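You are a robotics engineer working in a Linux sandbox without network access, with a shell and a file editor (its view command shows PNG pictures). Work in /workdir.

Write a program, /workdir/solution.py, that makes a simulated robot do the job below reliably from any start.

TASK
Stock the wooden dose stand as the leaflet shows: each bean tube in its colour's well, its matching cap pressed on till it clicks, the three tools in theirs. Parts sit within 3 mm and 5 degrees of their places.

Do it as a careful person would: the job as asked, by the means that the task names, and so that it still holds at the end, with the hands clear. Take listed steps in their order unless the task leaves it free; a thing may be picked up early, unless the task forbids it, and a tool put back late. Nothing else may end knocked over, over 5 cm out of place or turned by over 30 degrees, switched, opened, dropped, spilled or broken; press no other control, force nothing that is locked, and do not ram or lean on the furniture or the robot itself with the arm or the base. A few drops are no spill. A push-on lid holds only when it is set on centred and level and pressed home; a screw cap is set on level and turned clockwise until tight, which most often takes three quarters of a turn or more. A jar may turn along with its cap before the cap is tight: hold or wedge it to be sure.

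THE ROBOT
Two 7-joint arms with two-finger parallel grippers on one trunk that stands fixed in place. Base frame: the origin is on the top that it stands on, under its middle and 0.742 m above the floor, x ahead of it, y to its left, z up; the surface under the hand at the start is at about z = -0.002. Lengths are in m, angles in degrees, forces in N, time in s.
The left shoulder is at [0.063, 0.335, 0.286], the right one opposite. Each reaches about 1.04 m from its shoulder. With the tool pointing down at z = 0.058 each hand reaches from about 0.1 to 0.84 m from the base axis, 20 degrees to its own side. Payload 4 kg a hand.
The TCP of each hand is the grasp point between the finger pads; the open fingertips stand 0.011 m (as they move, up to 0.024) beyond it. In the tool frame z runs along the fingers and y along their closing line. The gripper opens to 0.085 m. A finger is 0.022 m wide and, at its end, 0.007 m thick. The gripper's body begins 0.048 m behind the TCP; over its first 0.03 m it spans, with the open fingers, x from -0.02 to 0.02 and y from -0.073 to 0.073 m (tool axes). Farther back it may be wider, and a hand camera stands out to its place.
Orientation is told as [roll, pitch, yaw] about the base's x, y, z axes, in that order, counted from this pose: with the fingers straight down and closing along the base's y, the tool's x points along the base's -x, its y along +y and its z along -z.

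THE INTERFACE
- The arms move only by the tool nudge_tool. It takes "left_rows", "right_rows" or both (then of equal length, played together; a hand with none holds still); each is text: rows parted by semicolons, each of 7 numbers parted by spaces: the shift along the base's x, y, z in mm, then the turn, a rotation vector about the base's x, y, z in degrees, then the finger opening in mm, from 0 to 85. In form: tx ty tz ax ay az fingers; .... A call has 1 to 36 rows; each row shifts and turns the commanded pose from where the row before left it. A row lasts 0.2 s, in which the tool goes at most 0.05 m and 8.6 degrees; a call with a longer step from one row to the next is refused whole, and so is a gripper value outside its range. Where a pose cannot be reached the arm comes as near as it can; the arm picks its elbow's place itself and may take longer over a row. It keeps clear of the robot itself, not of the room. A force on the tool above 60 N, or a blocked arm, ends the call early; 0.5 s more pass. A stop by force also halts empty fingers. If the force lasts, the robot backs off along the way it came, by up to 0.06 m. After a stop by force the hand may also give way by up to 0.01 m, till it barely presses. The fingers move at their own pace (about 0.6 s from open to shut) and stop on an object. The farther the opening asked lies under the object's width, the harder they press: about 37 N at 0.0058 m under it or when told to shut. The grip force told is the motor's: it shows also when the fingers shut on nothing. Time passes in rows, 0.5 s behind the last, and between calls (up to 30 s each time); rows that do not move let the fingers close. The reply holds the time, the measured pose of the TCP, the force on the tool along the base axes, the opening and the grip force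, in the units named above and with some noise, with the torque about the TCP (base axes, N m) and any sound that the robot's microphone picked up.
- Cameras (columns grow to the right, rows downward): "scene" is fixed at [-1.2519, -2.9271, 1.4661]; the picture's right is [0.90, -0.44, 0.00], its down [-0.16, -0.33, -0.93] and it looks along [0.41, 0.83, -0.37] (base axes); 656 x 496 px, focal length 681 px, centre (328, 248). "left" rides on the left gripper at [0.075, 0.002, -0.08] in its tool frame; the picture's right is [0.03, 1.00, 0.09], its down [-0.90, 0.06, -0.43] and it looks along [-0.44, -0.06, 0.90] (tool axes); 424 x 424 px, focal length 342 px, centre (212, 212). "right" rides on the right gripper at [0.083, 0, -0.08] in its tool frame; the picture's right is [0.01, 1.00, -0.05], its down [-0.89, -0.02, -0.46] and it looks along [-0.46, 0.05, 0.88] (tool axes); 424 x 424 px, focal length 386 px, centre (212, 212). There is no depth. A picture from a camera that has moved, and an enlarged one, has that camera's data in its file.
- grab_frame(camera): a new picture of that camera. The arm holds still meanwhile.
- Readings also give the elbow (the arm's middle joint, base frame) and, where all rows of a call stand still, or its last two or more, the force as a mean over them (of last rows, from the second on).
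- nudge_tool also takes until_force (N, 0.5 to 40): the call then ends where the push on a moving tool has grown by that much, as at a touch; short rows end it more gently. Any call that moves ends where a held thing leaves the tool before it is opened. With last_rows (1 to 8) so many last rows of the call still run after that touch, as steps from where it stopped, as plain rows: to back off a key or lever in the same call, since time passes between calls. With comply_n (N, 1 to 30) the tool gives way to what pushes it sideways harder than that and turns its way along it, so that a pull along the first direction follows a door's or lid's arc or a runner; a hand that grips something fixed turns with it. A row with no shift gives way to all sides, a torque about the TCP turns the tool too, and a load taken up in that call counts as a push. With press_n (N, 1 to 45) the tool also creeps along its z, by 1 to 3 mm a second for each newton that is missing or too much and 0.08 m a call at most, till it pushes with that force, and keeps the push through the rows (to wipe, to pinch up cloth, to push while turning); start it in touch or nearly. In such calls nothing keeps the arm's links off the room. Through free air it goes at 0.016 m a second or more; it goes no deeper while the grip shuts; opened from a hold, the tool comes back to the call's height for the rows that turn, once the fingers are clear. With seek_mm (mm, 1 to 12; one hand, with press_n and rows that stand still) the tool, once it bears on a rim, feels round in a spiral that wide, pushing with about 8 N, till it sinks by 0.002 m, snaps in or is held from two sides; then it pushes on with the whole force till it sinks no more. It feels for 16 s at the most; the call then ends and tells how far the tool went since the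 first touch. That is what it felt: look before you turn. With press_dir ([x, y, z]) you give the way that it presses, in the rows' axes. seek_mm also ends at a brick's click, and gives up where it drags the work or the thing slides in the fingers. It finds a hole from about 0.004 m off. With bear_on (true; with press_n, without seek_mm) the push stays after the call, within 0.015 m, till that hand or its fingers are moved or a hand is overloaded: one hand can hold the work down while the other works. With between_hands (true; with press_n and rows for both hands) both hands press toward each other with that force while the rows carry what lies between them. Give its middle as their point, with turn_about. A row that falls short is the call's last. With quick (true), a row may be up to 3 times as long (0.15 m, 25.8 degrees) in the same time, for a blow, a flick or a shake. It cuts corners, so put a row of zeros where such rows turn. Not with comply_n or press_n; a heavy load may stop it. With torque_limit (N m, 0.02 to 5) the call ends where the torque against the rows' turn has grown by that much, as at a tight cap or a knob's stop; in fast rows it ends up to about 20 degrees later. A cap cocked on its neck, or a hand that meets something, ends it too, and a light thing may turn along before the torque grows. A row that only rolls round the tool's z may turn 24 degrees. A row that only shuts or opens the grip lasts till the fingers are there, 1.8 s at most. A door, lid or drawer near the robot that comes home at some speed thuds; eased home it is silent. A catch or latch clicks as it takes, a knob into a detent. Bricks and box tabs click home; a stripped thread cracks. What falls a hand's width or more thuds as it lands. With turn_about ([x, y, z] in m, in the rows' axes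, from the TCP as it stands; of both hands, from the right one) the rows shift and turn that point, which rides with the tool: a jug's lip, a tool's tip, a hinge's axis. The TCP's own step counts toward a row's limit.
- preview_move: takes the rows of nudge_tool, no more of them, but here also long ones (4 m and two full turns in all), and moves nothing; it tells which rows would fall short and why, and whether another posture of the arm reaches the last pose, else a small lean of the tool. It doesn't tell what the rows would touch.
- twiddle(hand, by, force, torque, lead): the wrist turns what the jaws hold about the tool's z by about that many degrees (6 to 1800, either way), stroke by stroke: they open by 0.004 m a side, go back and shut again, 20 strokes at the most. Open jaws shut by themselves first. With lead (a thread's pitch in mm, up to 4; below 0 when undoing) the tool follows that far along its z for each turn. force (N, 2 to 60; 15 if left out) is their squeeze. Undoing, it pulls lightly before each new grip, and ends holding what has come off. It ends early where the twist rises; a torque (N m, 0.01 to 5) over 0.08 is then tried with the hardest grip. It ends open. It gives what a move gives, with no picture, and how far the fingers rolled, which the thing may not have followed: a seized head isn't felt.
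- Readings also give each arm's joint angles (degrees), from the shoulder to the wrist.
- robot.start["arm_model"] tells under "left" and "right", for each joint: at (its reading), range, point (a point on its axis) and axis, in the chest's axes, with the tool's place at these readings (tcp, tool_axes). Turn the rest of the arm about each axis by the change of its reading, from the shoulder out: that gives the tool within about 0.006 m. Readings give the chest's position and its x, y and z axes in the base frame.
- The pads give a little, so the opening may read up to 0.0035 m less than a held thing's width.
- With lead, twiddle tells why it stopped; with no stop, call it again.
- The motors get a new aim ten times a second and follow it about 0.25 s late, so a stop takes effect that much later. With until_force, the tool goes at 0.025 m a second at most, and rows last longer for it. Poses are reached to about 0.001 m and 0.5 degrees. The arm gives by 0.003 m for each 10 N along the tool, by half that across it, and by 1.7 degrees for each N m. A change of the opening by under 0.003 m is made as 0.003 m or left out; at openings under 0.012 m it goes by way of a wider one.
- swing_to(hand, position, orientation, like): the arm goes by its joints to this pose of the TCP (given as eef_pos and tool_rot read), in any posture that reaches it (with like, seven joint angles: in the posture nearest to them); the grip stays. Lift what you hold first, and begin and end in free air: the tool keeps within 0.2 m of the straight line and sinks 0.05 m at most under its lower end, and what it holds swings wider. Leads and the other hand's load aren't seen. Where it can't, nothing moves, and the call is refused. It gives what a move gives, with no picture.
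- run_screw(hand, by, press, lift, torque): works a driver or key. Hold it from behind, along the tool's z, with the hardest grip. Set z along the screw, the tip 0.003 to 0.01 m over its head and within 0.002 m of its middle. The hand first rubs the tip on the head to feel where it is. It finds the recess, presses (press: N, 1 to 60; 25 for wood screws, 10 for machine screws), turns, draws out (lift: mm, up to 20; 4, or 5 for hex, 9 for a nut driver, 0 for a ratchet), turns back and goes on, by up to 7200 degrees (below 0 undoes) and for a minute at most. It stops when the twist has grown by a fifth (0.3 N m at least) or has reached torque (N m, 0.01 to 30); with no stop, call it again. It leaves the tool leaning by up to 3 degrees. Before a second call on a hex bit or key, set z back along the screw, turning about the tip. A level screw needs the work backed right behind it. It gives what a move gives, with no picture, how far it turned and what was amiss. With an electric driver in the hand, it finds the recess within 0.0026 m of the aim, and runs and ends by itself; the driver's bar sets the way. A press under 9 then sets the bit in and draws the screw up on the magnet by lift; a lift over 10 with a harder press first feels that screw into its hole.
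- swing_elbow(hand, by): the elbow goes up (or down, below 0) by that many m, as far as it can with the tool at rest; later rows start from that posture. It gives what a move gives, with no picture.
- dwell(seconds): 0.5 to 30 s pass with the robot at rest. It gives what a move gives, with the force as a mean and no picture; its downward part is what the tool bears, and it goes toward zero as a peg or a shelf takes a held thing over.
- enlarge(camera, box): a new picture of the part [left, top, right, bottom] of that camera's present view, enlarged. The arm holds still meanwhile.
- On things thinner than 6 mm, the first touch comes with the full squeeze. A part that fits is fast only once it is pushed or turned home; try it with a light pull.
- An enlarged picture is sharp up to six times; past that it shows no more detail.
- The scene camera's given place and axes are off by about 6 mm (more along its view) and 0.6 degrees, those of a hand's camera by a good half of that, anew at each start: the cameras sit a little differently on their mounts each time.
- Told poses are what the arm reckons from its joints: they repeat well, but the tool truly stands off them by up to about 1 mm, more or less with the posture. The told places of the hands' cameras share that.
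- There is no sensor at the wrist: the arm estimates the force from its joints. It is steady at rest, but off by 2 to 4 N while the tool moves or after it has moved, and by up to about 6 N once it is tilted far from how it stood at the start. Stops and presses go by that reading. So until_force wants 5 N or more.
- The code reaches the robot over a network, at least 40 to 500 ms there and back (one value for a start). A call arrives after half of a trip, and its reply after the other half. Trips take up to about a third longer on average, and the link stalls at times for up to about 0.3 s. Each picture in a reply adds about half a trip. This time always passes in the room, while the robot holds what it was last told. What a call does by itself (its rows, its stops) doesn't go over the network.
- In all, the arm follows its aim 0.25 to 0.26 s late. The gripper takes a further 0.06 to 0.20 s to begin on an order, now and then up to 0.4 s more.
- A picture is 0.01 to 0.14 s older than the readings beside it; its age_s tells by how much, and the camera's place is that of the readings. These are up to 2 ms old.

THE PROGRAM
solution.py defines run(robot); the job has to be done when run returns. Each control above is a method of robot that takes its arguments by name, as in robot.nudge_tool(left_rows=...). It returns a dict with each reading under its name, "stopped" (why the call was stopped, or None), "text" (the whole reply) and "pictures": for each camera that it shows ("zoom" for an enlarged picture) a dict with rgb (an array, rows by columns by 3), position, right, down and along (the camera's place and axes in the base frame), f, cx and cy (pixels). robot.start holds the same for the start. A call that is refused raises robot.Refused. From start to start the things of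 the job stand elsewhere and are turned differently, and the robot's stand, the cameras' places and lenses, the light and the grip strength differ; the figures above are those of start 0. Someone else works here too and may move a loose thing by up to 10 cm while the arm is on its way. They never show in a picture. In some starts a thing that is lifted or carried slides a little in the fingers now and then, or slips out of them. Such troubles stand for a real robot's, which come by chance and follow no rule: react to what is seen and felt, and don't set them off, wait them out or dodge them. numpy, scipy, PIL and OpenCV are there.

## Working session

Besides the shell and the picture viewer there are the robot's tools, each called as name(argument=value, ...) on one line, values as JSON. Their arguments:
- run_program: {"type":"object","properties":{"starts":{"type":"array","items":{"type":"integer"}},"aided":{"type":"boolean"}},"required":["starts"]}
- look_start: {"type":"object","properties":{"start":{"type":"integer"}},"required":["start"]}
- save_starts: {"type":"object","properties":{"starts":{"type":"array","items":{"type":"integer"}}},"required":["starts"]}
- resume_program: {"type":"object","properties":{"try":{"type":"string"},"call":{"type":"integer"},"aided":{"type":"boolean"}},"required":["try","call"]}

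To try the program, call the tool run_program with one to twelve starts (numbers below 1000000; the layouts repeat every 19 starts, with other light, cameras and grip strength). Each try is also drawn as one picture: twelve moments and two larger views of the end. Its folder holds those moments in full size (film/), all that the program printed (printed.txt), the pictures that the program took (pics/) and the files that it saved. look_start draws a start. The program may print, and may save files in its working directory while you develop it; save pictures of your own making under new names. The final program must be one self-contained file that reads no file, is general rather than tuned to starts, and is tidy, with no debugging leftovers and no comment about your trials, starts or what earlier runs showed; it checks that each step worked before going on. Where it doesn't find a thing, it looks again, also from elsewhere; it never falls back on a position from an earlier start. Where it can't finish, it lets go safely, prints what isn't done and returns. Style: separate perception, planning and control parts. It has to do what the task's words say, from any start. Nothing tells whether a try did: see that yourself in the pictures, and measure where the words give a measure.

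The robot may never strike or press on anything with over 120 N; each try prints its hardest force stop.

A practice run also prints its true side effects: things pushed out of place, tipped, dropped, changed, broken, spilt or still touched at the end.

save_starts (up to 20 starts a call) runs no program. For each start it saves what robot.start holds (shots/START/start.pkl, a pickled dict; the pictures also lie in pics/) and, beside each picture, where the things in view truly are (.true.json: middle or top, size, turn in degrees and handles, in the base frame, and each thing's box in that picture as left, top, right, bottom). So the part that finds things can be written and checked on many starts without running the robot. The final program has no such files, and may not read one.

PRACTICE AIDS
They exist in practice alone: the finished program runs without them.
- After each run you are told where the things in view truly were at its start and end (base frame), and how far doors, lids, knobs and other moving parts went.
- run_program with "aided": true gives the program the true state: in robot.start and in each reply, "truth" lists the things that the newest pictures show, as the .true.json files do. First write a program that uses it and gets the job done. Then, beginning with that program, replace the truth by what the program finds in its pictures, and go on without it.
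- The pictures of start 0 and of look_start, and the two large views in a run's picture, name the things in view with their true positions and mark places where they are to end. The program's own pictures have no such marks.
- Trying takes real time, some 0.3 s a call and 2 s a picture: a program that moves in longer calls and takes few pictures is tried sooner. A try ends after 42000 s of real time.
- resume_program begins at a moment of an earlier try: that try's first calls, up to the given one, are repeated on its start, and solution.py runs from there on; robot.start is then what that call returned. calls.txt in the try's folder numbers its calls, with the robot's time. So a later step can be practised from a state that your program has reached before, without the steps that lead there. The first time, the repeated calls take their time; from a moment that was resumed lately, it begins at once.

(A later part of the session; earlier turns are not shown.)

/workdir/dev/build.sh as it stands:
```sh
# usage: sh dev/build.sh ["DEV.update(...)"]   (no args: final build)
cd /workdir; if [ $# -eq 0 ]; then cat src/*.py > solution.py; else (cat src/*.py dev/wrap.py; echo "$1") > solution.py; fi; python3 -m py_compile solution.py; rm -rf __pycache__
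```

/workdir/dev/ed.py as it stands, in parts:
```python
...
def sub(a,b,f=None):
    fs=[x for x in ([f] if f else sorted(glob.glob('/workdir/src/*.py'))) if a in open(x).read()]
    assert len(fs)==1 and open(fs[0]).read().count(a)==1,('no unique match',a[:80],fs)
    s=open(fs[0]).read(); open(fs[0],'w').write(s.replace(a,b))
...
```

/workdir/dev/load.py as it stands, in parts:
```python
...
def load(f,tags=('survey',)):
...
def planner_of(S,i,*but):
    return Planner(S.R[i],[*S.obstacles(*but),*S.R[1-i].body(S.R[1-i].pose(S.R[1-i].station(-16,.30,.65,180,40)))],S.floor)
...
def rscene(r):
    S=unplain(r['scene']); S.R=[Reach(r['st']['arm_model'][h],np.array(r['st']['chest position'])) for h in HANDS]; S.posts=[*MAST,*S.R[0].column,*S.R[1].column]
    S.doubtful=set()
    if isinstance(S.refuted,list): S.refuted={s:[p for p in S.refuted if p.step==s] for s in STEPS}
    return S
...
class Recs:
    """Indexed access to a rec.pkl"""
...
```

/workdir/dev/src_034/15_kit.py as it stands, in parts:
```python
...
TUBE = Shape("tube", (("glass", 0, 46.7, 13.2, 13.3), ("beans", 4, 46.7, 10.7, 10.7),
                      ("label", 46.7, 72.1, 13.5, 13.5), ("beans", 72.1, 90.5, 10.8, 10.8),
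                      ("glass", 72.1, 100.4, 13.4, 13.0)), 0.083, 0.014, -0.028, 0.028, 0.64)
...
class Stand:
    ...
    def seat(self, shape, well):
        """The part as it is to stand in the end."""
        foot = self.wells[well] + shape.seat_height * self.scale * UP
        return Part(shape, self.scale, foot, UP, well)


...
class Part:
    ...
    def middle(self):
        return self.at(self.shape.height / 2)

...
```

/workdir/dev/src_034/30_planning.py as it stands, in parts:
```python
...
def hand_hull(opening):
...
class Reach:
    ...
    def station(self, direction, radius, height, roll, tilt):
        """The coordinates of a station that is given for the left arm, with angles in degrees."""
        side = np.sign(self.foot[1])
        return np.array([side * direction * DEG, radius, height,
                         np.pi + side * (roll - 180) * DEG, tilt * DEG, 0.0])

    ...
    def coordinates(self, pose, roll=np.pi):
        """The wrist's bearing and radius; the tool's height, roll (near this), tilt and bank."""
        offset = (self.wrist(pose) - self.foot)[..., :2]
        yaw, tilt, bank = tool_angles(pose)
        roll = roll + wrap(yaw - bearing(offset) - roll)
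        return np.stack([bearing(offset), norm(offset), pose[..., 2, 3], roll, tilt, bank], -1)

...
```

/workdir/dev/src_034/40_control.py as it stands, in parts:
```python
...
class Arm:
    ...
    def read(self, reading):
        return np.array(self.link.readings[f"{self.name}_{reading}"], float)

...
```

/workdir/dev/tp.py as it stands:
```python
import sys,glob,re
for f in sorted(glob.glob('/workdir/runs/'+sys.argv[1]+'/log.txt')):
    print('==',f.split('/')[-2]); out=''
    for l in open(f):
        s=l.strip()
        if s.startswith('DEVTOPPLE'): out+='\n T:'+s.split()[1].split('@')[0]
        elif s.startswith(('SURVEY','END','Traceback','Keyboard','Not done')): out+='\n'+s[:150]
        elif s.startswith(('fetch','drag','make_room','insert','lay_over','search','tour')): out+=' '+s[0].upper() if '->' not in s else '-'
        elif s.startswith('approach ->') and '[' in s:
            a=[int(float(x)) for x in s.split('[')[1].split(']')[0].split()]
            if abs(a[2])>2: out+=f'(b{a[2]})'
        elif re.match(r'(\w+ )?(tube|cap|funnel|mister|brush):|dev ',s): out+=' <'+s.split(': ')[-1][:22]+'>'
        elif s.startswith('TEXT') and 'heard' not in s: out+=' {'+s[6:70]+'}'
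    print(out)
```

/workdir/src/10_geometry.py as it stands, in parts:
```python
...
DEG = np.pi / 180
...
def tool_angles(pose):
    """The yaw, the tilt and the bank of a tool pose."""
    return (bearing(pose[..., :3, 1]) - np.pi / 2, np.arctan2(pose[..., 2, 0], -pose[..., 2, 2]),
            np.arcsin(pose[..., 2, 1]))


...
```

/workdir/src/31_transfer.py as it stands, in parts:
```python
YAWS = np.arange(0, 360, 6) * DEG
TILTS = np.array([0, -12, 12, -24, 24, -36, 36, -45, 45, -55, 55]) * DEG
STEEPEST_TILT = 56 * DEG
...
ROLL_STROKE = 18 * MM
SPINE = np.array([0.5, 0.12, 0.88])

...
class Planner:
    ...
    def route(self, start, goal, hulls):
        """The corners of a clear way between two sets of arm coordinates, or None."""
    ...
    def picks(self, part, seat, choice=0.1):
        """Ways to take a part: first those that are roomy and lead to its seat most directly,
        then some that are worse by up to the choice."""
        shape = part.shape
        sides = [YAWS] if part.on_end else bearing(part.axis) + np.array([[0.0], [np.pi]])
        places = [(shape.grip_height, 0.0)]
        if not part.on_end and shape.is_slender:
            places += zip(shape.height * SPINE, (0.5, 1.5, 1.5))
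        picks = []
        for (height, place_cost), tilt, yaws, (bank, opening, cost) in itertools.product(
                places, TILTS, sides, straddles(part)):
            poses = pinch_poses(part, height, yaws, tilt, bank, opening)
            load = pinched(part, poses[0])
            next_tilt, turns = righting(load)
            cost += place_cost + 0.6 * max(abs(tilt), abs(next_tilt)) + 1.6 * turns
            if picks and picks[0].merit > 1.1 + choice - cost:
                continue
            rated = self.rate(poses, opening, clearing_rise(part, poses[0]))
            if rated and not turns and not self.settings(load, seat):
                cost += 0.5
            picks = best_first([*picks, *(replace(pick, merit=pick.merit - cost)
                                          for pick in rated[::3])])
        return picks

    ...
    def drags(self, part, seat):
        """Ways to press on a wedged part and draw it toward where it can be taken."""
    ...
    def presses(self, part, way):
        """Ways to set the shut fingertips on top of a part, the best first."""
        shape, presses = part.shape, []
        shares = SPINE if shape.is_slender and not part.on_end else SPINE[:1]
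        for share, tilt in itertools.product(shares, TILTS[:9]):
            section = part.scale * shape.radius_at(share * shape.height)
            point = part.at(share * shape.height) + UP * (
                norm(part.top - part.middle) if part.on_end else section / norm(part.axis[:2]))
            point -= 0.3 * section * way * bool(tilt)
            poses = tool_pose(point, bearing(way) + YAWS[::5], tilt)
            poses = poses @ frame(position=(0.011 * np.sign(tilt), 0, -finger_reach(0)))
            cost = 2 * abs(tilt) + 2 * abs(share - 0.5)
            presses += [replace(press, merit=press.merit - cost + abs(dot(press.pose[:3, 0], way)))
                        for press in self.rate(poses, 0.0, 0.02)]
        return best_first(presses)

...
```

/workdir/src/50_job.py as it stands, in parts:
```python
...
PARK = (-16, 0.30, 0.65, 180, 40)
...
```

```bash
cd /workdir && cat src/25_scene.py src/30_planning.py; cat /tmp/t13.py; cat dev/topsim.py dev/two.sh
```

```text
RESTING = np.array([4 * MM, 4 * MM, 0.3 * MM, 0.2 * DEG, 0.2 * DEG, 6 * DEG])
LEANING = np.array([4 * MM, 4 * MM, 4 * MM, 6 * DEG, 6 * DEG, 6 * DEG])
NUDGED, MOVED = 0.014, 0.11
FAINT, LIKELY, CLEAR = 0.4, 0.51, 0.72


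class Scene:
    """What is known of the room, of the table and of the things on it."""

    def __init__(self, views, stand, posts):
        self.stand = stand
        self.posts = posts
        self.palette = Palette(views, stand)
        edges = EdgeMap(views, stand.table_height)
        self.corner = find_corner(edges)
        leaflet = find_leaflet(views, edges, stand)
        self.leaflets = [leaflet, *find_next_leaflet(views, leaflet)]
        self.holder = []
        self.clutter = []
        self.parts = {}
        self.held = None
        self.doubtful = set()
        self.last_places = {}
        self.refuted = {step: [] for step in STEPS}

    @property
    def floor(self):
        return self.stand.table_height

    @property
    def supports(self):
        return [self.stand.block, *self.holder]

    @property
    def screens(self):
        return [*self.leaflets, *self.posts]

    @property
    def walls(self):
        return [Block(self.corner, low, high) for low, high in WALLS]

    @property
    def search_spots(self):
        """Points all over the table: before the leaflet, beside it and under its two ends."""
        card = self.leaflets[0]
        sides = np.r_[card.low[1] + (-0.1, 0.03), card.high[1] + (-0.03, 0.15)]
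        return [*lattice((0.1, 0.27, 0.43), (-0.4, -0.15, 0.1, 0.35), [0.0]),
                *transform(card.pose, lattice([0.0], sides, [0.18])) * (1, 1, 0)]

    def rods(self, *but):
        return [part.rod for step, part in self.parts.items() if step not in but]

    def solids(self, *but):
        return [*self.supports, *self.screens, *self.rods(*but)]

    def obstacles(self, *but):
        return [*self.solids(*but), *self.walls, *self.clutter]

    def is_seated(self, step):
        part, seat = self.parts[step], self.stand.seat(*step)
        return norm(part.middle - seat.middle) < 3 * MM and angle_between(part.axis, UP) < 5 * DEG

    def survey(self, views):
        """Takes stock of the whole table."""
        self.holder = find_holder(views, self.stand)
        self.update(views)
        self.clutter = [find_clutter(views, self.palette, self.solids(), self.corner)]

    def update(self, views):
        """Checks the stand and the loose parts in the views, and looks for the missing parts."""
        self.locate_stand(views)
        for step, part in list(self.parts.items()):
            if not self.is_seated(step) and sum(view.shows(part.middle) for view in views) >= 3:
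                self.follow(step, views)
        for step in sorted(STEPS, key=lambda step: (step[0] is FUNNEL, step[1] >= WHITE)):
            if step not in self.parts and step != self.held:
                self.spot(step, views)

    def spot(self, step, views):
        """Takes note of the best match for a missing part, if there is any. A part that has not
        gone astray yet most likely stands upright, so then a faint match of that kind will do."""
        enough = CLEAR if step in self.last_places else FAINT
        score, part = self.find(step, views, enough, self.refuted[step])
        if score >= FAINT:
            self.parts[step] = part
            if score < CLEAR or angle_between(part.axis, UP) > 5 * DEG:
                self.doubtful.add(step)

    def refute(self, part):
        """Takes a part for missing; a later match at the same place will count for less."""
        self.parts.pop(part.step, None)
        self.last_places[part.step] = part.middle
        self.refuted[part.step].append(part)

    def examine(self, step, views):
        """Finds out how a part lies, in close views of where it is thought to be; False if they
        do not show it."""
        self.doubtful.discard(step)
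        if len(views) < 2:
            return True
        part = self.parts.pop(step)
        matches = [self.judge(guess, views, LEANING, 0.15, []) for guess in (part, part.flipped)]
        score, match = max(self.find(step, views, np.inf, []), *matches, key=lambda found: found[0])
        if score < LIKELY:
            self.refute(part)
            return False
        if norm(match.middle - part.middle) > 0.05:
            self.doubtful.add(step)
        if part.shape is CAP:
            match = right_way_round(match, views, self.solids(), part.axis)
        self.parts[step] = match
        self.clutter = [cloud.without(match.rod) for cloud in self.clutter]
        return True

    def bases(self, part):
        """The points that a part may rest on, and those that it may stand on besides."""
        table = level_grid(WORK_AREA, 3 * MM, self.floor).reshape(-1, 3)
        level = [table[clearance(table[:, None], 0, self.supports) > 2 * MM]]
        sunk = [[self.stand.seat(part.shape, well).foot for well in range(len(WELLS))]]
        for block in self.supports:
            level.append(table[block.distance(table) < MM] * (1, 1, 0) + block.pose[2, 3] * UP)
        if self.holder and part.shape is not CAP:
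            sunk.append(level[-1] - HOLDER_DEPTH * part.scale * UP)
        return np.vstack(level), np.vstack(sunk)

    def attitudes(self, part):
        """Upright, upside down, lying and leaning: the places that a part's first cue may have,
        its axes, its freedom in a fit, and the doubt in such a match."""
        shape, (level, sunk), slope = part.shape, self.bases(part), lying_slope(part.shape)
        lying = shape.profile[0, 2] * np.cos(slope) + shape.cue_height * np.sin(slope)
        sideways = turned(np.arange(0, 360, 9) * DEG, np.pi / 2 - slope)[:, :, 2]
        for bases, height, axes, doubt in ((np.vstack([level, sunk]), shape.cue_height, [UP], 0.0),
                                           (level, shape.height - shape.cue_height, [-UP], 0.04),
                                           (level, lying, sideways, 0.04)):
            yield bases + height * part.scale * UP, np.array(axes), RESTING, doubt
        space = lattice(*(np.arange(*span, 6 * MM) for span in (*WORK_AREA, (0.012, 0.13))))
        spiral = turned(np.arange(400) * 137.5 * DEG, np.arccos(np.linspace(1, -1, 400)))
        yield space + self.floor * UP, spiral[:, :, 2], LEANING, 0.1

    def find(self, step, views, enough, refuted):
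        """The score and the pose of the best match for a part, or of one that is good enough."""
        part = self.stand.seat(*step)
        solids = [*self.screens, *self.walls, *self.rods((TUBE, part.well))]
        best = (0.0, part)
        for places, axes, freedom, doubt in self.attitudes(part):
            places = hinted(views, part, self.palette, places, self.leaflets)
            room = np.maximum(clearance(places[:, None], 0, self.supports),
                              self.stand.bore_room(places))
            room = np.minimum(room, clearance(places[:, None], 0, solids))
            places = places[room > 0.3 * part.radius][:100000 // len(axes)]
            feet = places[:, None] - part.shape.cue_height * part.scale * axes
            guesses = replace(part, foot=feet.reshape(-1, 3), axis=np.tile(axes, (len(places), 1)))
            for count, share in ((40, 0.5), (10, 0.25)):
                guesses = scattered(self.sift(guesses, views, refuted, count), share * freedom, 80)
            guesses = self.sift(guesses, views, refuted, 3)
            for index in range(len(guesses.foot)):
                score, match = self.judge(guesses[index], views, freedom, doubt, refuted)
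                if score > best[0]:
                    best = (score, match)
            if best[0] >= enough:
                break
        return best

    def sift(self, guesses, views, refuted, count):
        """The best few of a stack of guesses."""
        scores = score_guesses(views, guesses, self.palette, self.supports, self.screens)
        best = np.argsort(-scores)[:40 * count]
        return leaders(guesses[best], scores[best] - self.objections(guesses[best], refuted), count)

    def judge(self, guess, views, freedom, doubt, refuted):
        score, part = self.fitted(guess, views, freedom)
        return score - doubt - self.objections(part[None], refuted)[0], part

    def objections(self, guesses, refuted):
        """What speaks against each of a stack of guesses: that it floats, that it cuts into other
        things without standing in a hole, that it may owe its edges to the robot's own feet, or
        that the part has proved not to be there."""
        points = skin(guesses)
        sunk = clearance(points[..., None, :], 0, self.supports)
        sunk = np.maximum(sunk, np.minimum(self.stand.bore_room(points), 0)).min(axis=-1)
        gaps = np.minimum(np.where(guesses.axis[:, 2] > 0.997, np.maximum(sunk, 0), sunk),
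                          clearance(points, 0, [*self.screens, *self.rods(*self.doubtful)]))
        gaps = np.minimum(gaps, points[..., 2].min(axis=1) - self.floor)
        beside = clearance(guesses.middle[:, None], guesses.radius, self.posts)
        return (np.interp(gaps / MM, (-20, -9, -3.5, 3.5, 9), (1.2, 0.4, 0, 0, 0.4))
                + 0.3 * ramp(beside, 2 * MM, -3 * MM)
                + sum(0.2 * (norm(guesses.middle - part.middle) < 0.015) for part in refuted))

    def fitted(self, guess, views, freedom):
        """The score and the pose of a guess once it is fitted to the views."""
        solids = self.solids(guess.step)
        showing = [view for view in views if view.shows(guess.middle)]
        part = fit_part(guess, showing, freedom, solids)
        return score_guesses(views, part[None], self.palette, solids)[0], part

    def follow(self, step, views):
        """Measures a part anew; False if it is not seen about where it was, and so is in doubt."""
        part = self.parts[step]
        shifts = level_grid(((-9 * MM, 9 * MM),) * 2, 1.5 * MM, 0.0).reshape(-1, 3)
        guesses = replace(part, foot=part.foot + shifts, axis=np.tile(part.axis, (len(shifts), 1)))
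        scores = score_guesses(views, guesses, self.palette, self.supports, self.screens)
        guess = guesses[np.argmax(scores - (norm(shifts) / 0.02) ** 2)]
        score, match = self.fitted(guess, views, RESTING)
        if score < FAINT or match.distance_to(part) > 4.5 * MM:
            self.doubtful.add(step)
            return False
        self.parts[step] = match
        return True

    def locate_stand(self, views):
        """Looks for the stand near its last place and then farther off; False if it is not seen."""
        views = [view for view in views if view.shows(self.stand.wells).sum() >= 5][-4:]
        return len(views) >= 2 and any(self.follow_stand(views, span) for span in (NUDGED, MOVED))

    def follow_stand(self, views, span, solids=()):
        """Measures the stand anew, with the parts in it; False if it is not within the span."""
        seated = [step for step in self.parts if self.is_seated(step)]

        def hiding(stand):
            return [*solids, *self.rods(*seated), *(stand.seat(*step).rod for step in seated)]

        stand = match_stand(self.stand, views, hiding(self.stand), span)
        stand = fit_stand(stand, views, hiding(stand))
        if not self.palette.confirms(stand, views, hiding(stand)):
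            return False
        for step in seated:
            self.parts[step] = self.parts[step].moved(stand.pose @ np.linalg.inv(self.stand.pose))
        self.stand = stand
        return True


# ==================================================================================================
# Planning
# ==================================================================================================

FULL_OPENING = 0.085
ELBOW_DRIFT = 0.02
# Places along the arm's two links toward the elbow, and the room each needs as the elbow drifts.
LINK_SHARES = np.linspace(0.2, 1, 5)
LINK_RADII = np.array([0.047, 0.047, 0.05, 0.065, 0.08]) + ELBOW_DRIFT * LINK_SHARES
ROW_SHIFT = 0.042
ROW_TURN = 8 * DEG

MAST = (
    Rod(np.zeros(3), 0.085 * UP, 0.052),
    Block(frame(), (-0.12, -0.026, 0.08), (0.072, 0.036, 0.105)),
    Rod(np.array([-0.005, 0.0, 0.1]), np.array([-0.2, 0.01, 0.78]), 0.025),
)


@dataclass
class Hull:
    """Balls in the tool frame that stand for the hand and for what it holds."""
    centres: np.ndarray
    radii: np.ndarray

    def __add__(self, other):
        return Hull(np.vstack([self.centres, other.centres]), np.hstack([self.radii, other.radii]))

    @staticmethod
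    def around(points, radius):
        return Hull(points, np.full(len(points), radius))


@lru_cache(maxsize=None)
def hand_hull(opening):
    tool = frame()
    palm = Block(tool, (-0.02, -0.04, -0.1), (0.02, 0.04, -0.048))
    connector = Block(tool, (-0.055, -0.02, -0.125), (-0.03, 0.02, -0.082))
    camera = Block(tool, (0.063, -0.024, -0.12), (0.106, 0.024, -0.076))
    wrist_camera = Block(tool, (0.04, -0.046, -0.175), (0.08, 0.046, -0.13))
    hull = Hull.around(np.outer([-0.125, -0.15, -0.18, -0.21, -0.24], UP), 0.048)
    hull += Hull.around(np.outer([-0.275, -0.31], UP), 0.062)
    for block in (palm, connector, camera, wrist_camera):
        hull += Hull.around(block.points(0.025), 5 * MM)
    for block, step in zip(finger_blocks(opening), itertools.cycle((8, 12, 19, 14, 14))):
        hull += Hull.around(block.points(step * MM), step * MM / 10)
    return hull


def part_hull(part):
    heights = np.linspace(0, part.shape.height, 2 + int(part.shape.height / 0.012))
    rim = part.scale * circle(part.axis)
    return Hull.around(np.vstack([part.at(height) + part.shape.radius_at(height) * rim
                                  for height in heights]), MM)


def loaded_hulls(opening, load):
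    """The hand with its load, and the load as far down between the pads as it may slide."""
    slid = replace(load, foot=load.foot + load.shape.slip_room * UP)
    return [hand_hull(round(opening, 3)) + part_hull(load), part_hull(slid)]


def clearance(points, radii, obstacles):
    """The least gap between any ball and any obstacle, for each stack of balls."""
    return np.min([(obstacle.distance(points) - radii).min(axis=-1) for obstacle in obstacles], 0)


class Reach:
    """What one arm can do with its elbow up."""

    def __init__(self, model, chest):
        joints = np.array(model["point"]) + chest
        self.joints = list(zip(joints, np.array(model["axis"]), np.array(model["at"]) * DEG))
        self.tool = frame(np.array(model["tool_axes"]).T, model["tcp"] + chest)
        self.foot = joints[0] * (1, 1, 0)
        self.shoulder = self.foot + joints[1, 2] * UP
        self.upper_arm = norm(joints[3] - joints[1])
        self.forearm = norm(joints[5] - joints[3])
        self.hand = norm(self.tool[:3, 3] - joints[5])
        self.limits = (np.array(model["range"])[:, 1] - (5, 5, 5, 2, 40, 5, 12)) * DEG
        outward = np.array([UP, joints[5] - joints[3], model["tool_axes"][2]])
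        self.senses = np.ones(7)
        self.senses[[0, 4, 6]] = np.sign(dot(np.array(model["axis"])[[0, 4, 6]], outward))
        self.column = (Rod(self.foot, self.shoulder, 0.05),
                       Rod(self.shoulder - 0.07 * UP, self.shoulder + 0.05 * UP, 0.07),
                       Block(frame(position=self.foot), (-0.05, -0.05, 0), (0.05, 0.05, 0.002)))

    def station(self, direction, radius, height, roll, tilt):
        """The coordinates of a station that is given for the left arm, with angles in degrees."""
        side = np.sign(self.foot[1])
        return np.array([side * direction * DEG, radius, height,
                         np.pi + side * (roll - 180) * DEG, tilt * DEG, 0.0])

    def wrist(self, poses):
        return poses[..., :3, 3] - self.hand * poses[..., :3, 2]

    def elbow(self, poses):
        line = self.wrist(poses) - self.shoulder
        span = norm(line)
        along = (span ** 2 + self.upper_arm ** 2 - self.forearm ** 2) / (2 * span)
        rise = np.sqrt(np.maximum(self.upper_arm ** 2 - along ** 2, 0))
        line = unit(line)
        return (self.shoulder + along[..., None] * line
                + rise[..., None] * unit(UP - line[..., 2:] * line))

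    def joint_angles(self, poses):
        wrist, elbow, fingers = self.wrist(poses), self.elbow(poses), poses[..., :3, 2]
        upper_arm, forearm = elbow - self.shoulder, unit(wrist - elbow)
        direction = bearing(wrist - self.foot)
        elbow_axis, wrist_axis = heading(direction + np.pi / 2), np.cross(forearm, fingers)
        return self.senses * np.stack([
            direction, angle_about(elbow_axis, UP, upper_arm), np.zeros_like(direction),
            angle_between(upper_arm, forearm), angle_about(forearm, elbow_axis, wrist_axis),
            angle_between(forearm, fingers), angle_about(fingers, -wrist_axis, poses[..., :3, 1]),
        ], axis=-1)

    def slack(self, poses):
        """The angle left before a joint comes near its end or the arm near a singular pose."""
        angles = np.abs(self.joint_angles(poses))
        return np.min([(self.limits - angles).min(axis=-1),
                       angles[..., 3] - 25 * DEG, angles[..., 5] - 14 * DEG,
                       angle_between(self.wrist(poses) - self.shoulder, UP) - 20 * DEG], axis=0)

    def clearance(self, poses, hull, obstacles):
        """The least gap of the hand, its load and the arm to the obstacles."""
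        wrist, elbow = self.wrist(poses)[..., None, :], self.elbow(poses)[..., None, :]
        foreign = [obstacle for obstacle in obstacles if obstacle not in self.column]
        links = [clearance(end + LINK_SHARES[:, None] * (elbow - end), LINK_RADII, foreign)
                 for end in (wrist, self.shoulder)]
        return np.min([*links, clearance(transform(poses, hull.centres), hull.radii, obstacles)], 0)

    def posture(self, angles):
        """The joints' places and axes, and the tool's pose, at these joint angles."""
        chain, points, axes = frame(), [], []
        for (point, axis, start), angle in zip(self.joints, angles):
            points.append(chain[:3] @ np.r_[point, 1])
            axes.append(chain[:3, :3] @ axis)
            chain = chain @ pivoted(Rotation.from_rotvec(axis * (angle - start)).as_matrix(), point)
        return np.array(points), np.array(axes), chain @ self.tool

    def steady_count(self, angles, poses):
        """How many of the poses the arm passes before its elbow may have drifted too far sideways.
        On its own it turns the joints as little as it can, but less surely so as the hand leans."""
        for count, pose in enumerate(poses):
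            for _ in range(3):
                points, axes, tool = self.posture(angles)
                jacobian = np.hstack([np.cross(axes, tool[:3, 3] - points), axes]).T
                miss = np.r_[pose[:3, 3] - tool[:3, 3], rotation_between(tool, pose)]
                angles = angles + np.linalg.pinv(jacobian) @ miss
            doubt = 0.035 * angle_between(pose[:3, 2], poses[0, :3, 2])
            if norm(points[3] - self.elbow(pose)) + doubt > ELBOW_DRIFT:
                return count
        return len(poses)

    def body(self, pose):
        """The arm as an obstacle to the other one."""
        wrist, elbow, fingers = self.wrist(pose), self.elbow(pose), pose[:3, 2]
        return [*self.column, Rod(self.shoulder, elbow, 0.08), Rod(elbow, wrist, 0.08),
                Rod(wrist - 0.06 * fingers, pose[:3, 3] + 0.03 * fingers, 0.08),
                Block(pose, (0, -0.06, -0.19), (0.12, 0.06, -0.06))]

    def coordinates(self, pose, roll=np.pi):
        """The wrist's bearing and radius; the tool's height, roll (near this), tilt and bank."""
        offset = (self.wrist(pose) - self.foot)[..., :2]
        yaw, tilt, bank = tool_angles(pose)
        roll = roll + wrap(yaw - bearing(offset) - roll)
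        return np.stack([bearing(offset), norm(offset), pose[..., 2, 3], roll, tilt, bank], -1)

    def pose(self, coordinates):
        direction, radius, height, roll, tilt, bank = np.moveaxis(coordinates, -1, 0)
        wrist = self.foot + radius[..., None] * heading(direction)
        pose = tool_pose(wrist, direction + roll, tilt, bank)
        pose[..., :2, 3] += self.hand * pose[..., :2, 2]
        pose[..., 2, 3] = height
        return pose

    def sweep(self, corners, pace=1.0):
        """Poses a row apart along a polygon in the arm's coordinates, eased in and out."""
        poses = []
        for start, end in zip(corners, corners[1:]):
            fine = self.pose(np.linspace(start, end, 9))
            rows = 8 * max(max(norm(b[:3, 3] - a[:3, 3]) / ROW_SHIFT,
                               norm(rotation_between(a, b)) / ROW_TURN)
                           for a, b in zip(fine, fine[1:]))
            if rows > 0.01 or not poses:
                poses.extend(self.pose(start + eased(rows / pace)[:, None] * (end - start)))
        return np.array(poses)


def eased(rows):
    """Shares of a way that is so many full rows long, with a half step at either end."""
    steps = np.r_[0.5, np.ones(max(int(np.ceil(rows)) - 1, 0)), 0.5]
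    return np.cumsum(steps) / steps.sum()


exec(open('/workdir/dev/load.py').read())
for n,st,i in (('035_173',(TUBE,6),62),('035_149',(TUBE,2),47),('035_149',(TUBE,2),60)):
    R=Recs(n); S=rscene(R[i]); p=S.parts[st]; P=planner_of(S,0,st); print(n,p.middle.round(3),S.corner[:2,3])
    nm=lambda o:'leaf' if o in S.leaflets else 'holder' if o in S.holder else type(o).__name__+(str(np.round(o.low,2)[:2]) if isinstance(o,Block) else str(o.start[:2].round(2)) if isinstance(o,Rod) else '')
    for h in (0.012,0.005):
      for tilt in np.array([-12,-18,-24,-30,-36,-45])*DEG:
        for side,yaw in ((1,bearing(p.axis)),(-1,bearing(p.axis)+np.pi)):
          best=None
          for bank,op,c in straddles(p):
            poses=pinch_poses(p,h,np.array([yaw]),side*tilt,bank,op); rise=clearing_rise(p,poses[0]); ways=shifted(poses[:,None],np.linspace(0,rise,4)[:,None]*UP)
            sl=P.reach.slack(ways).min(); g=[P.reach.clearance(ways,hand_hull(round(op,3)),[o,MAST[0]]).min() for o in P.obstacles]
            if best is None or min(g)>best[0]: best=(min(g),f'h{h} t{side*tilt/DEG:.0f} b{bank/DEG:.0f} slack {sl/DEG:.0f}',[(nm(o),round(x/MM)) for o,x in zip(P.obstacles,g) if x<0.002])
          if best[0]>-0.03: print('  ',*best[1:])
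# lying funnels / tubes up to 10 cm from their first places
exec(open('/workdir/dev/restsim.py').read().split("if __name__")[0])
def case(seed):
    rng=np.random.default_rng(seed); S=cached(names[seed%len(names)]); k=14 if seed%4<2 else rng.choice([0,1,2,3,4,10,11,15,16]); st=STEPS[k]
    for s in STEPS[:k]: S.parts[s]=S.stand.seat(*s)
    p=S.parts.pop(st); seat=S.stand.seat(*st); sh=st[0]; obs=S.obstacles()
    while 1:
        m=p.foot+rng.uniform(0.02,0.1)*heading(rng.uniform(0,7)); m[2]=S.floor; ax=turned(rng.uniform(0,7),np.pi/2-lying_slope(sh))[:,2]
        q=replace(p,axis=ax,foot=m-ax*sh.height/2*p.scale); q=replace(q,foot=q.foot+(m[2]+0.0003-part_hull(q).centres[:,2].min())*UP)
        if clearance(np.vstack([part_hull(q).centres,q.middle]),0,obs)>0: S.parts[st]=q; return S,q,seat,'lie',False
exec("if __name__"+open('/workdir/dev/restsim.py').read().split("if __name__")[1].replace('range(2000)','range(600)'))
(timeout 560 python3 $1 0 $2 > /tmp/o1 2>&1 & timeout 560 python3 $1 1 $2 > /tmp/o2 2>&1; wait; cat /tmp/o1 /tmp/o2)
```

```bash
cd /workdir && cp -r src dev/src_035 && cat > /tmp/t14.py <<'EOF'
exec(open('/workdir/dev/load.py').read())
import time
for n,st,i in (('035_173',(TUBE,6),62),('035_149',(TUBE,2),47),('035_149',(TUBE,2),60)):
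    R=Recs(n); S=rscene(R[i]); p=S.parts[st]; P=planner_of(S,0,st); t=time.time()
    pk=P.picks(p,S.stand.seat(*st)); print(n,p.middle.round(3),len(pk),round(time.time()-t,1),[(round(k.merit,2),np.round(np.array(tool_angles(k.pose))/DEG)) for k in pk[:3]])
    if pk:
        r=P.reach; c=P.route(r.station(*PARK),r.coordinates(pk[0].above),[hand_hull(round(pk[0].opening,3))]); print(' route',c is not None)
    t=time.time(); d=P.drags(p,S.stand.seat(*st)); print(' drags',len(d),round(time.time()-t,1))
EOF
python3 /tmp/t14.py; python3 /tmp/t13.py; sed -n 1,25p dev/load.py; cat dev/ed.py
```

```text
035_173 [0.552 0.143 0.008] 0 2.1 []
 drags 0 53.3
035_149 [0.58  0.119 0.012] 0 1.9 []
 drags 0 67.1
035_149 [0.587 0.115 0.013] 0 1.9 []
 drags 0 59.1
035_173 [0.552 0.143 0.008] [0.66065432 0.42515864]
   h0.012 t-12 b17 slack 5 [('leaf', -7)]
   h0.012 t12 b14 slack 9 [('leaf', -8)]
   h0.012 t-18 b17 slack 12 [('leaf', -1)]
   h0.012 t18 b14 slack 15 [('leaf', -7)]
   h0.012 t-24 b0 slack 37 [('leaf', -1), ('Block[-0.5   0.01]', 1)]
   h0.012 t24 b0 slack 37 [('leaf', -10), ('Block[-0.5   0.01]', 1)]
   h0.012 t-30 b0 slack 41 [('Block[-0.5   0.01]', -15)]
   h0.012 t30 b0 slack 32 [('leaf', -9), ('Block[-0.5   0.01]', -15)]
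   h0.005 t-12 b17 slack 6 [('leaf', -4)]
   h0.005 t12 b17 slack 6 [('leaf', -8)]
   h0.005 t-18 b14 slack 15 [('Block[-0.5   0.01]', 1)]
   h0.005 t18 b17 slack 9 [('leaf', -4), ('Block[-0.5   0.01]', -1)]
   h0.005 t-24 b0 slack 37 [('Block[-0.5   0.01]', -3)]
   h0.005 t24 b0 slack 37 [('leaf', -10), ('Block[-0.5   0.01]', -3)]
   h0.005 t-30 b0 slack 41 [('Block[-0.5   0.01]', -19)]
   h0.005 t30 b0 slack 32 [('leaf', -9), ('Block[-0.5   0.01]', -19)]
035_149 [0.58  0.119 0.012] [0.72983615 0.35970431]
   h0.012 t-12 b17 slack -5 [('leaf', -4), ('Rod[0.5 0.2]', -1)]
   h0.012 t12 b17 slack -5 [('leaf', -8), ('Rod[0.5 0.2]', -1)]
   h0.012 t-18 b-17 slack 44 [('leaf', -2)]
   h0.012 t18 b17 slack -2 [('leaf', -6), ('Rod[0.5 0.2]', -9)]
   h0.012 t-24 b0 slack 22 [('leaf', 0), ('Rod[0.5 0.2]', 1), ('Block[-0.5   0.01]', -1)]
   h0.012 t24 b14 slack 6 [('leaf', -5), ('Rod[0.5 0.2]', -7)]
   h0.012 t-30 b14 slack 13 [('leaf', 0), ('Rod[0.5 0.2]', -8), ('Block[-0.5   0.01]', -10)]
   h0.012 t30 b14 slack 4 [('leaf', 0), ('Rod[0.5 0.2]', -8), ('Block[-0.5   0.01]', -10)]
   h0.012 t-36 b17 slack 19 [('leaf', 0), ('Rod[0.5 0.2]', -11), ('Rod[0.59 0.31]', -3), ('Block[-0.5   0.01]', -29), ('Block[-2.    0.01]', -2)]
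   h0.012 t36 b17 slack -14 [('leaf', 0), ('Rod[0.5 0.2]', -11), ('Block[-0.5   0.01]', -29), ('Block[-2.    0.01]', -2)]
   h0.005 t-12 b-17 slack 42 [('leaf', -6)]
   h0.005 t12 b0 slack 23 [('leaf', -10)]
   h0.005 t-18 b-14 slack 44 []
   h0.005 t18 b14 slack 2 [('leaf', -9), ('Rod[0.5 0.2]', -8)]
   h0.005 t-24 b14 slack 7 [('Rod[0.5 0.2]', -5)]
   h0.005 t24 b14 slack 7 [('leaf', -3), ('Rod[0.5 0.2]', -5)]
   h0.005 t-30 b17 slack 12 [('Rod[0.5 0.2]', -12), ('Block[-0.5   0.01]', -13)]
   h0.005 t30 b17 slack -9 [('Rod[0.5 0.2]', -12), ('Block[-0.5   0.01]', -13)]
035_149 [0.587 0.115 0.013] [0.72983615 0.35970431]
   h0.012 t-12 b14 slack 1 [('leaf', -8)]
   h0.012 t12 b-17 slack 41 [('leaf', -9)]
   h0.012 t-18 b-17 slack 44 [('leaf', -5)]
   h0.012 t18 b17 slack -2 [('leaf', -8), ('Rod[0.5 0.2]', -7)]
   h0.012 t-24 b0 slack 23 [('leaf', -1), ('Block[-0.5   0.01]', 2)]
   h0.012 t24 b17 slack 4 [('leaf', -8), ('Rod[0.5 0.2]', -8)]
   h0.012 t-30 b14 slack 12 [('leaf', -4), ('Rod[0.5 0.2]', -4), ('Block[-0.5   0.01]', -7)]
   h0.012 t30 b14 slack 6 [('leaf', -6), ('Rod[0.5 0.2]', -4), ('Block[-0.5   0.01]', -7)]
   h0.012 t-36 b17 slack 19 [('holder', 2), ('leaf', 0), ('Rod[0.5 0.2]', -9), ('Rod[0.59 0.31]', -5), ('Block[-0.5   0.01]', -26)]
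   h0.012 t36 b17 slack -13 [('leaf', 0), ('Rod[0.5 0.2]', -9), ('Block[-0.5   0.01]', -26)]
   h0.005 t-12 b14 slack 1 [('leaf', -6), ('Rod[0.5 0.2]', 0)]
   h0.005 t12 b14 slack 1 [('leaf', -9), ('Rod[0.5 0.2]', 0)]
   h0.005 t-18 b-17 slack 44 [('leaf', 2), ('Block[-0.5   0.01]', 1)]
   h0.005 t18 b14 slack 2 [('leaf', -8), ('Rod[0.5 0.2]', -5)]
   h0.005 t-24 b0 slack 23 [('Rod[0.5 0.2]', -2), ('Block[-0.5   0.01]', -3)]
   h0.005 t24 b17 slack 4 [('leaf', -4), ('Rod[0.5 0.2]', -7)]
   h0.005 t-30 b17 slack 12 [('Rod[0.5 0.2]', -9), ('Block[-0.5   0.01]', -9)]
   h0.005 t30 b17 slack -7 [('leaf', 1), ('Rod[0.5 0.2]', -9), ('Block[-0.5   0.01]', -9)]
import glob,pickle,sys,time,os,warnings
from scipy.optimize import linear_sum_assignment
for _f in sorted(glob.glob('/workdir/src/*.py')): exec(compile(open(_f).read(),_f,'exec'))
np.set_printoptions(suppress=True,linewidth=200)
NAMES={TUBE:'bean tube',CAP:'tube cap',MISTER:'bean mister',BRUSH:'grinder brush',FUNNEL:'dosing funnel'}
SETS=sorted(glob.glob('/workdir/runs/009_*/survey.pkl')+glob.glob('/workdir/runs/01[34]_*/survey.pkl'))
def load(f,tags=('survey',)):
    d=pickle.load(open(f,'rb')); st=d['start']
    d['mounts']={h:np.linalg.inv(frame(Rotation.from_euler('xyz',st[h+'_tool_rot'],degrees=True).as_matrix()@FINGERS_DOWN,st[h+'_eef_pos']))@camera_pose(st['pictures'][h]) for h in HANDS}
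    d['err']={h:frame() for h in HANDS}
    g=lambda n:min([t for t in d['truth'] if t['name']==n],key=lambda t:t['centre'][2]); tt=[g(n) for n in NAMES.values()]
    c=f[:-4]+'.cal'
    if not os.path.exists(c):
        views=[view_of(d,v) for v in d['views'] if v.get('tag','survey')=='survey']
        floor=np.mean([[t['foot_top_z'][0],t['centre'][2]-t['size'][2]/2,t['foot_top_z'][1]-t['size'][2]] for t in (tt[0],tt[1],tt[4])])
        s=find_stand(views); s.pose[2,3]=d['stand'][0][2,3] if 'stand' in d else floor+0.0412*tt[0]['size'][2]/0.1005
        s,err=calibrate(views,s); pickle.dump((s.pose,s.scale,err),open(c,'wb'))
    p,sc,d['err']=pickle.load(open(c,'rb')); d['stand']=Stand(p,sc)
    return d,[view_of(d,v) for v in d['views'] if v.get('tag','survey') in tags]
def view_of(d,v,fine=False):
    w=View(join_quarters(v['pics'][0],v['pics'][1:]) if fine else v['pics'][0],v['hand'],d['mounts'][v['hand']],min(v.get('width',0.085),0.085)); w.pose=w.told@d['err'][v['hand']]; w.rec=v
    return w
def mosaic(views,z,step=0.002):
    xs=np.arange(0.9,-0.1,-step); ys=np.arange(0.7,-0.65,-step)
    return np.nan_to_num(overlay(views,lattice(xs,ys,[z]).reshape(len(xs),len(ys),3)))
import glob
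def sub(a,b,f=None):
    fs=[x for x in ([f] if f else sorted(glob.glob('/workdir/src/*.py'))) if a in open(x).read()]
    assert len(fs)==1 and open(fs[0]).read().count(a)==1,('no unique match',a[:80],fs)
    s=open(fs[0]).read(); open(fs[0],'w').write(s.replace(a,b))
def between(a,b,new,f=None):
    """replace from start marker a (inclusive) to marker b (exclusive)"""
    fs=[x for x in ([f] if f else sorted(glob.glob('/workdir/src/*.py'))) if a in open(x).read()]
    assert len(fs)==1 and open(fs[0]).read().count(a)==1,('no unique match',a[:80],fs)
    s=open(fs[0]).read(); i=s.index(a); j=s.index(b,i+len(a)) if b else len(s)
    open(fs[0],'w').write(s[:i]+new+s[j:])
```

```bash
cd /workdir && cat > /tmp/e.py <<'EOF'
exec(open('/workdir/dev/ed.py').read())
sub("-45, 45, -55, 55]) * DEG","-45, 45, -55, 55, -18, 18, -30, 30]) * DEG")
sub("SPINE = np.array([0.5, 0.12, 0.88])","SPINE = np.array([0.5, 0.12, 0.88, 0.05, 0.95])")
sub("(0.5, 1.5, 1.5))","(0.5, 1.5, 1.5, 2.5, 2.5))")
sub("shares = SPINE if shape.is_slender and not part.on_end else SPINE[:1]","shares = SPINE[:3 if shape.is_slender and not part.on_end else 1]")
EOF
python3 /tmp/e.py; sed -i '/P.drags/d' /tmp/t14.py; python3 /tmp/t14.py; cat dev/restsim.py
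```

```text
035_173 [0.552 0.143 0.008] 1 4.8 [(np.float64(-4.48), array([-105.,  -18.,   14.]))]
 route True
035_149 [0.58  0.119 0.012] 3 4.3 [(np.float64(-4.08), array([-81., -18.,   0.])), (np.float64(-4.42), array([-81., -18., -14.])), (np.float64(-4.48), array([-81., -18.,   0.]))]
 route True
035_149 [0.587 0.115 0.013] 2 4.4 [(np.float64(-4.64), array([-80., -18., -14.])), (np.float64(-4.9), array([-80., -18., -17.]))]
 route True
exec(open('/workdir/dev/load.py').read())
import collections
names=sorted(os.path.basename(f)[:-4] for f in glob.glob('/workdir/dev/cache/0*.pkl'))
def case(seed):
    rng=np.random.default_rng(seed); S=cached(names[seed%len(names)]); k=rng.integers(17); st=STEPS[k]
    for s in STEPS[:k]: S.parts[s]=S.stand.seat(*s)
    p=S.parts.pop(st); seat=S.stand.seat(*st); sh=st[0]; obs=S.obstacles()
    gap=lambda q:clearance(np.vstack([part_hull(q).centres,q.middle]),0,obs)
    while 1:
        m=p.foot+(seat.foot-p.foot)*max(rng.uniform(-0.3,1),0)+rng.normal(0,0.04,3); m[2]=S.floor
        for b in S.supports:
            if b.distance(m+0.005*UP)<0: m[2]=b.pose[2,3]
        att=rng.choice(['up','down','lie']) if sh is CAP else rng.choice(['down','lie','lie']) if sh is FUNNEL else 'lie'
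        sl=lying_slope(sh); yaw=rng.uniform(0,7)
        ax={'up':UP,'down':-UP,'lie':turned(yaw,np.pi/2-sl)[:,2]}[att]
        q=replace(p,axis=ax,foot=m-ax*sh.height/2*p.scale); q=replace(q,foot=q.foot+(m[2]+0.0003-part_hull(q).centres[:,2].min())*UP)
        if gap(q)<0 or m[0]<0: continue
        if att=='lie' and sh is not FUNNEL:
            for _ in range(int(rng.exponential(0.02 if sh is BRUSH else 0.07)/0.002)):
                r=replace(q,foot=q.foot+0.002*heading(yaw+np.pi/2))
                if gap(r)<0 or r.middle[0]<0 or (m[2]>S.floor and clearance((r.middle*(1,1,0)+(m[2]-0.002)*UP)[None],0,S.supports)>0): break
                q=r
        S.parts[st]=q
        return S,q,seat,att,m[2]>S.floor
def first(S,q,seat,plan):
    opts=sorted([(c.merit,i,n,c) for i in (0,1) for n,c in enumerate(plan(planner_of(S,i,q.step),q,seat))],key=lambda o:-o[0])
    return opts[0] if opts else None
if __name__=='__main__':
    C=collections.Counter(); t0=time.time(); seeds=[int(x) for x in sys.argv[2].split(',')] if len(sys.argv)>2 else range(2000)
    for seed in seeds[int(sys.argv[1])::2]:
        if time.time()-t0>400: break
        S,q,seat,att,on=case(seed); o=first(S,q,seat,Planner.picks); kind='pick'
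        if not o: o=first(S,q,seat,Planner.drags); kind='drag'
        if not o:
            loose=[s for s,n in S.parts.items() if s!=q.step and not S.is_seated(s) and q.rod.distance(part_hull(n).centres).min()<0.06]
            for s in loose: S.parts.pop(s)
            o=loose and (first(S,q,seat,Planner.picks) or first(S,q,seat,Planner.drags)); kind='clear' if o else 'NONE'
        C[q.shape.name,kind]+=1
        if not o:
            obs=S.obstacles(q.step); g=[b.distance(part_hull(q).centres).min() for b in obs]; j=int(np.argmin(g))
            nm='stand' if j==0 else 'holder' if j==1 else 'leaflet' if obs[j] in S.leaflets else 'post' if obs[j] in S.posts else type(obs[j]).__name__
            print(seed,q.shape.name,att,'on' if on else '',q.middle.round(2),'yaw %.0f'%(bearing(q.axis)/DEG),nm,'%.0f'%(g[j]/MM),flush=True)
    print(sorted(C.items()))
```

```bash
cd /workdir && tail -1 solution.py; sh dev/build.sh "$(tail -1 solution.py)"; tail -1 solution.py; du -sh runs; df -h . | tail -1
```

```text
DEV.update(limit=1500,steps=[99],knock=1)
DEV.update(limit=1500,steps=[99],knock=1)
5.2G	runs
/dev/vda        252G  7.4G   74G  10% /
```

run_program(starts=[173,149], aided=true)

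```text
start 173: the program ran to its end; ended at 1492 s after 751 calls; force stops 0; side effects: none; picture: runs/036_start173/film.png
truly, at the start (base frame, m): bean tube middle [0.43, 0.122, 0.046], turned -8.0 degrees; bean tube middle [0.053, 0.086, 0.046], turned -25.0 degrees; bean tube middle [0.153, 0.092, 0.046], turned 88.0 degrees; bean tube middle [0.122, 0.227, 0.046], turned -143.0 degrees; bean tube middle [0.505, 0.297, 0.046], turned -70.0 degrees; bean tube middle [0.388, 0.337, 0.046], turned -166.0 degrees; bean tube middle [0.568, 0.213, 0.046], turned 18.0 degrees; bean mister middle [0.328, 0.266, 0.041], turned -74.0 degrees; grinder brush middle [0.442, 0.217, 0.055], turned -168.0 degrees; tube cap middle [0.398, -0.094, 0.002], turned 56.0 degrees; tube cap middle [0.378, -0.231, 0.002], turned 84.0 degrees; tube cap middle [0.102, -0.201, 0.002], turned -97.0 degrees; tube cap middle [0.14, -0.074, 0.002], turned -82.0 degrees; tube cap middle [0.313, -0.293, 0.002], turned 35.0 degrees; tube cap middle [0.092, 0.055, 0.002], turned -76.0 degrees; tube cap middle [0.211, -0.422, 0.002], turned 72.0 degrees
truly, at the end (base frame, m): bean tube middle [0.43, 0.122, 0.046], turned -8.0 degrees; bean tube middle [0.053, 0.086, 0.046], turned -25.0 degrees; bean tube middle [0.153, 0.092, 0.046], turned 88.0 degrees; bean tube middle [0.122, 0.227, 0.046], turned -143.0 degrees; bean tube middle [0.505, 0.297, 0.046], turned -70.0 degrees; bean tube middle [0.388, 0.337, 0.046], turned -166.0 degrees; bean tube middle [0.559, 0.143, 0.01], turned -15.0 degrees; bean mister middle [0.328, 0.266, 0.041], turned -74.0 degrees; grinder brush middle [0.442, 0.217, 0.055], turned -168.0 degrees; tube cap middle [0.398, -0.094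, 0.002], turned 56.0 degrees; tube cap middle [0.378, -0.231, 0.002], turned 84.0 degrees; tube cap middle [0.102, -0.201, 0.002], turned -97.0 degrees; tube cap middle [0.14, -0.074, 0.002], turned -82.0 degrees; tube cap middle [0.313, -0.293, 0.002], turned 35.0 degrees; tube cap middle [0.092, 0.055, 0.002], turned -76.0 degrees; tube cap middle [0.211, -0.422, 0.002], turned 72.0 degrees

start 149: the program ran to its end; ended at 907 s after 549 calls; force stops 0; side effects: none; picture: runs/036_start149/film.png
truly, at the start (base frame, m): bean tube middle [0.423, 0.023, 0.047], turned -18.0 degrees; bean tube middle [0.153, 0.178, 0.047], turned 33.0 degrees; bean tube middle [0.559, 0.189, 0.047], turned 133.0 degrees; bean tube middle [0.213, 0.359, 0.047], turned 31.0 degrees; bean tube middle [0.425, 0.128, 0.047], turned -37.0 degrees; bean tube middle [0.079, 0.251, 0.047], turned -158.0 degrees; bean tube middle [0.268, 0.361, 0.047], turned -136.0 degrees; bean mister middle [0.39, 0.26, 0.043], turned -144.0 degrees; grinder brush middle [0.499, 0.201, 0.056], turned 72.0 degrees; dosing funnel middle [0.592, 0.308, 0.02], turned 123.0 degrees; tube cap middle [0.213, -0.22, 0.004], turned 168.0 degrees; tube cap middle [0.375, -0.371, 0.004], turned 113.0 degrees; tube cap middle [0.403, -0.178, 0.004], turned 27.0 degrees; tube cap middle [0.168, 0.04, 0.004], turned -169.0 degrees; leaflet middle [0.574, -0.092, 0.138], turned -96.0 degrees; dose stand middle [0.291, -0.019, 0.017], turned -100.0 degrees
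truly, at the end (base frame, m): bean tube middle [0.423, 0.023, 0.047], turned -18.0 degrees; bean tube middle [0.153, 0.178, 0.047], turned 33.0 degrees; bean tube middle [0.33, -0.025, 0.06], turned -129.0 degrees; bean tube middle [0.213, 0.359, 0.047], turned 31.0 degrees; bean tube middle [0.425, 0.128, 0.047], turned -37.0 degrees; bean tube middle [0.079, 0.251, 0.047], turned -158.0 degrees; bean tube middle [0.268, 0.361, 0.047], turned -136.0 degrees; bean mister middle [0.39, 0.26, 0.043], turned -144.0 degrees; grinder brush middle [0.316, -0.236, 0.05], turned -48.0 degrees; dosing funnel middle [0.592, 0.308, 0.02], turned 123.0 degrees; tube cap middle [0.213, -0.22, 0.004], turned 168.0 degrees; tube cap middle [0.267, -0.309, 0.004], turned -9.0 degrees; tube cap middle [0.142, -0.252, 0.004], turned 99.0 degrees; tube cap middle [0.166, -0.043, 0.004], turned -28.0 degrees; tube cap middle [0.375, -0.371, 0.004], turned 113.0 degrees; tube cap middle [0.403, -0.178, 0.004], turned 27.0 degrees
```

```bash
cd /workdir; python3 dev/tp.py '036*' | cut -c1-220 | head -120
```

```text
== 036_start149
 T
SURVEY corner [0.73 0.36] -5.5 leaf 2 hold 1 missing [] doubt [] off {}
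 T:tube2 S T F(b-17) I- L <there is no way to a f> F- D- M F L F(b17) I- L F(b17) I
END calls 549 swings 132 pics 69 cpu 394 real 973 MB 549
== 036_start173
 T
SURVEY corner [0.661 0.425] 3.0 leaf 2 hold 1 missing [] doubt [] off {'tube3': 4, 'tube4': 3, 'tube5': 4, 'tube6': 3, 'brush8': 3, 'mister7': 3, 'fun
 T:tube6 S T F {'the left upper arm leant on something, up to 58 N', 'hardest pr} <the arm was blocked; t> F- D- M- <there is no way to tak> F- D- M- <there is no way to tak> T S
Traceback (most recent call last):
KeyboardInterrupt: dev limit
END calls 751 swings 201 pics 104 cpu 666 real 1506 MB 550
```

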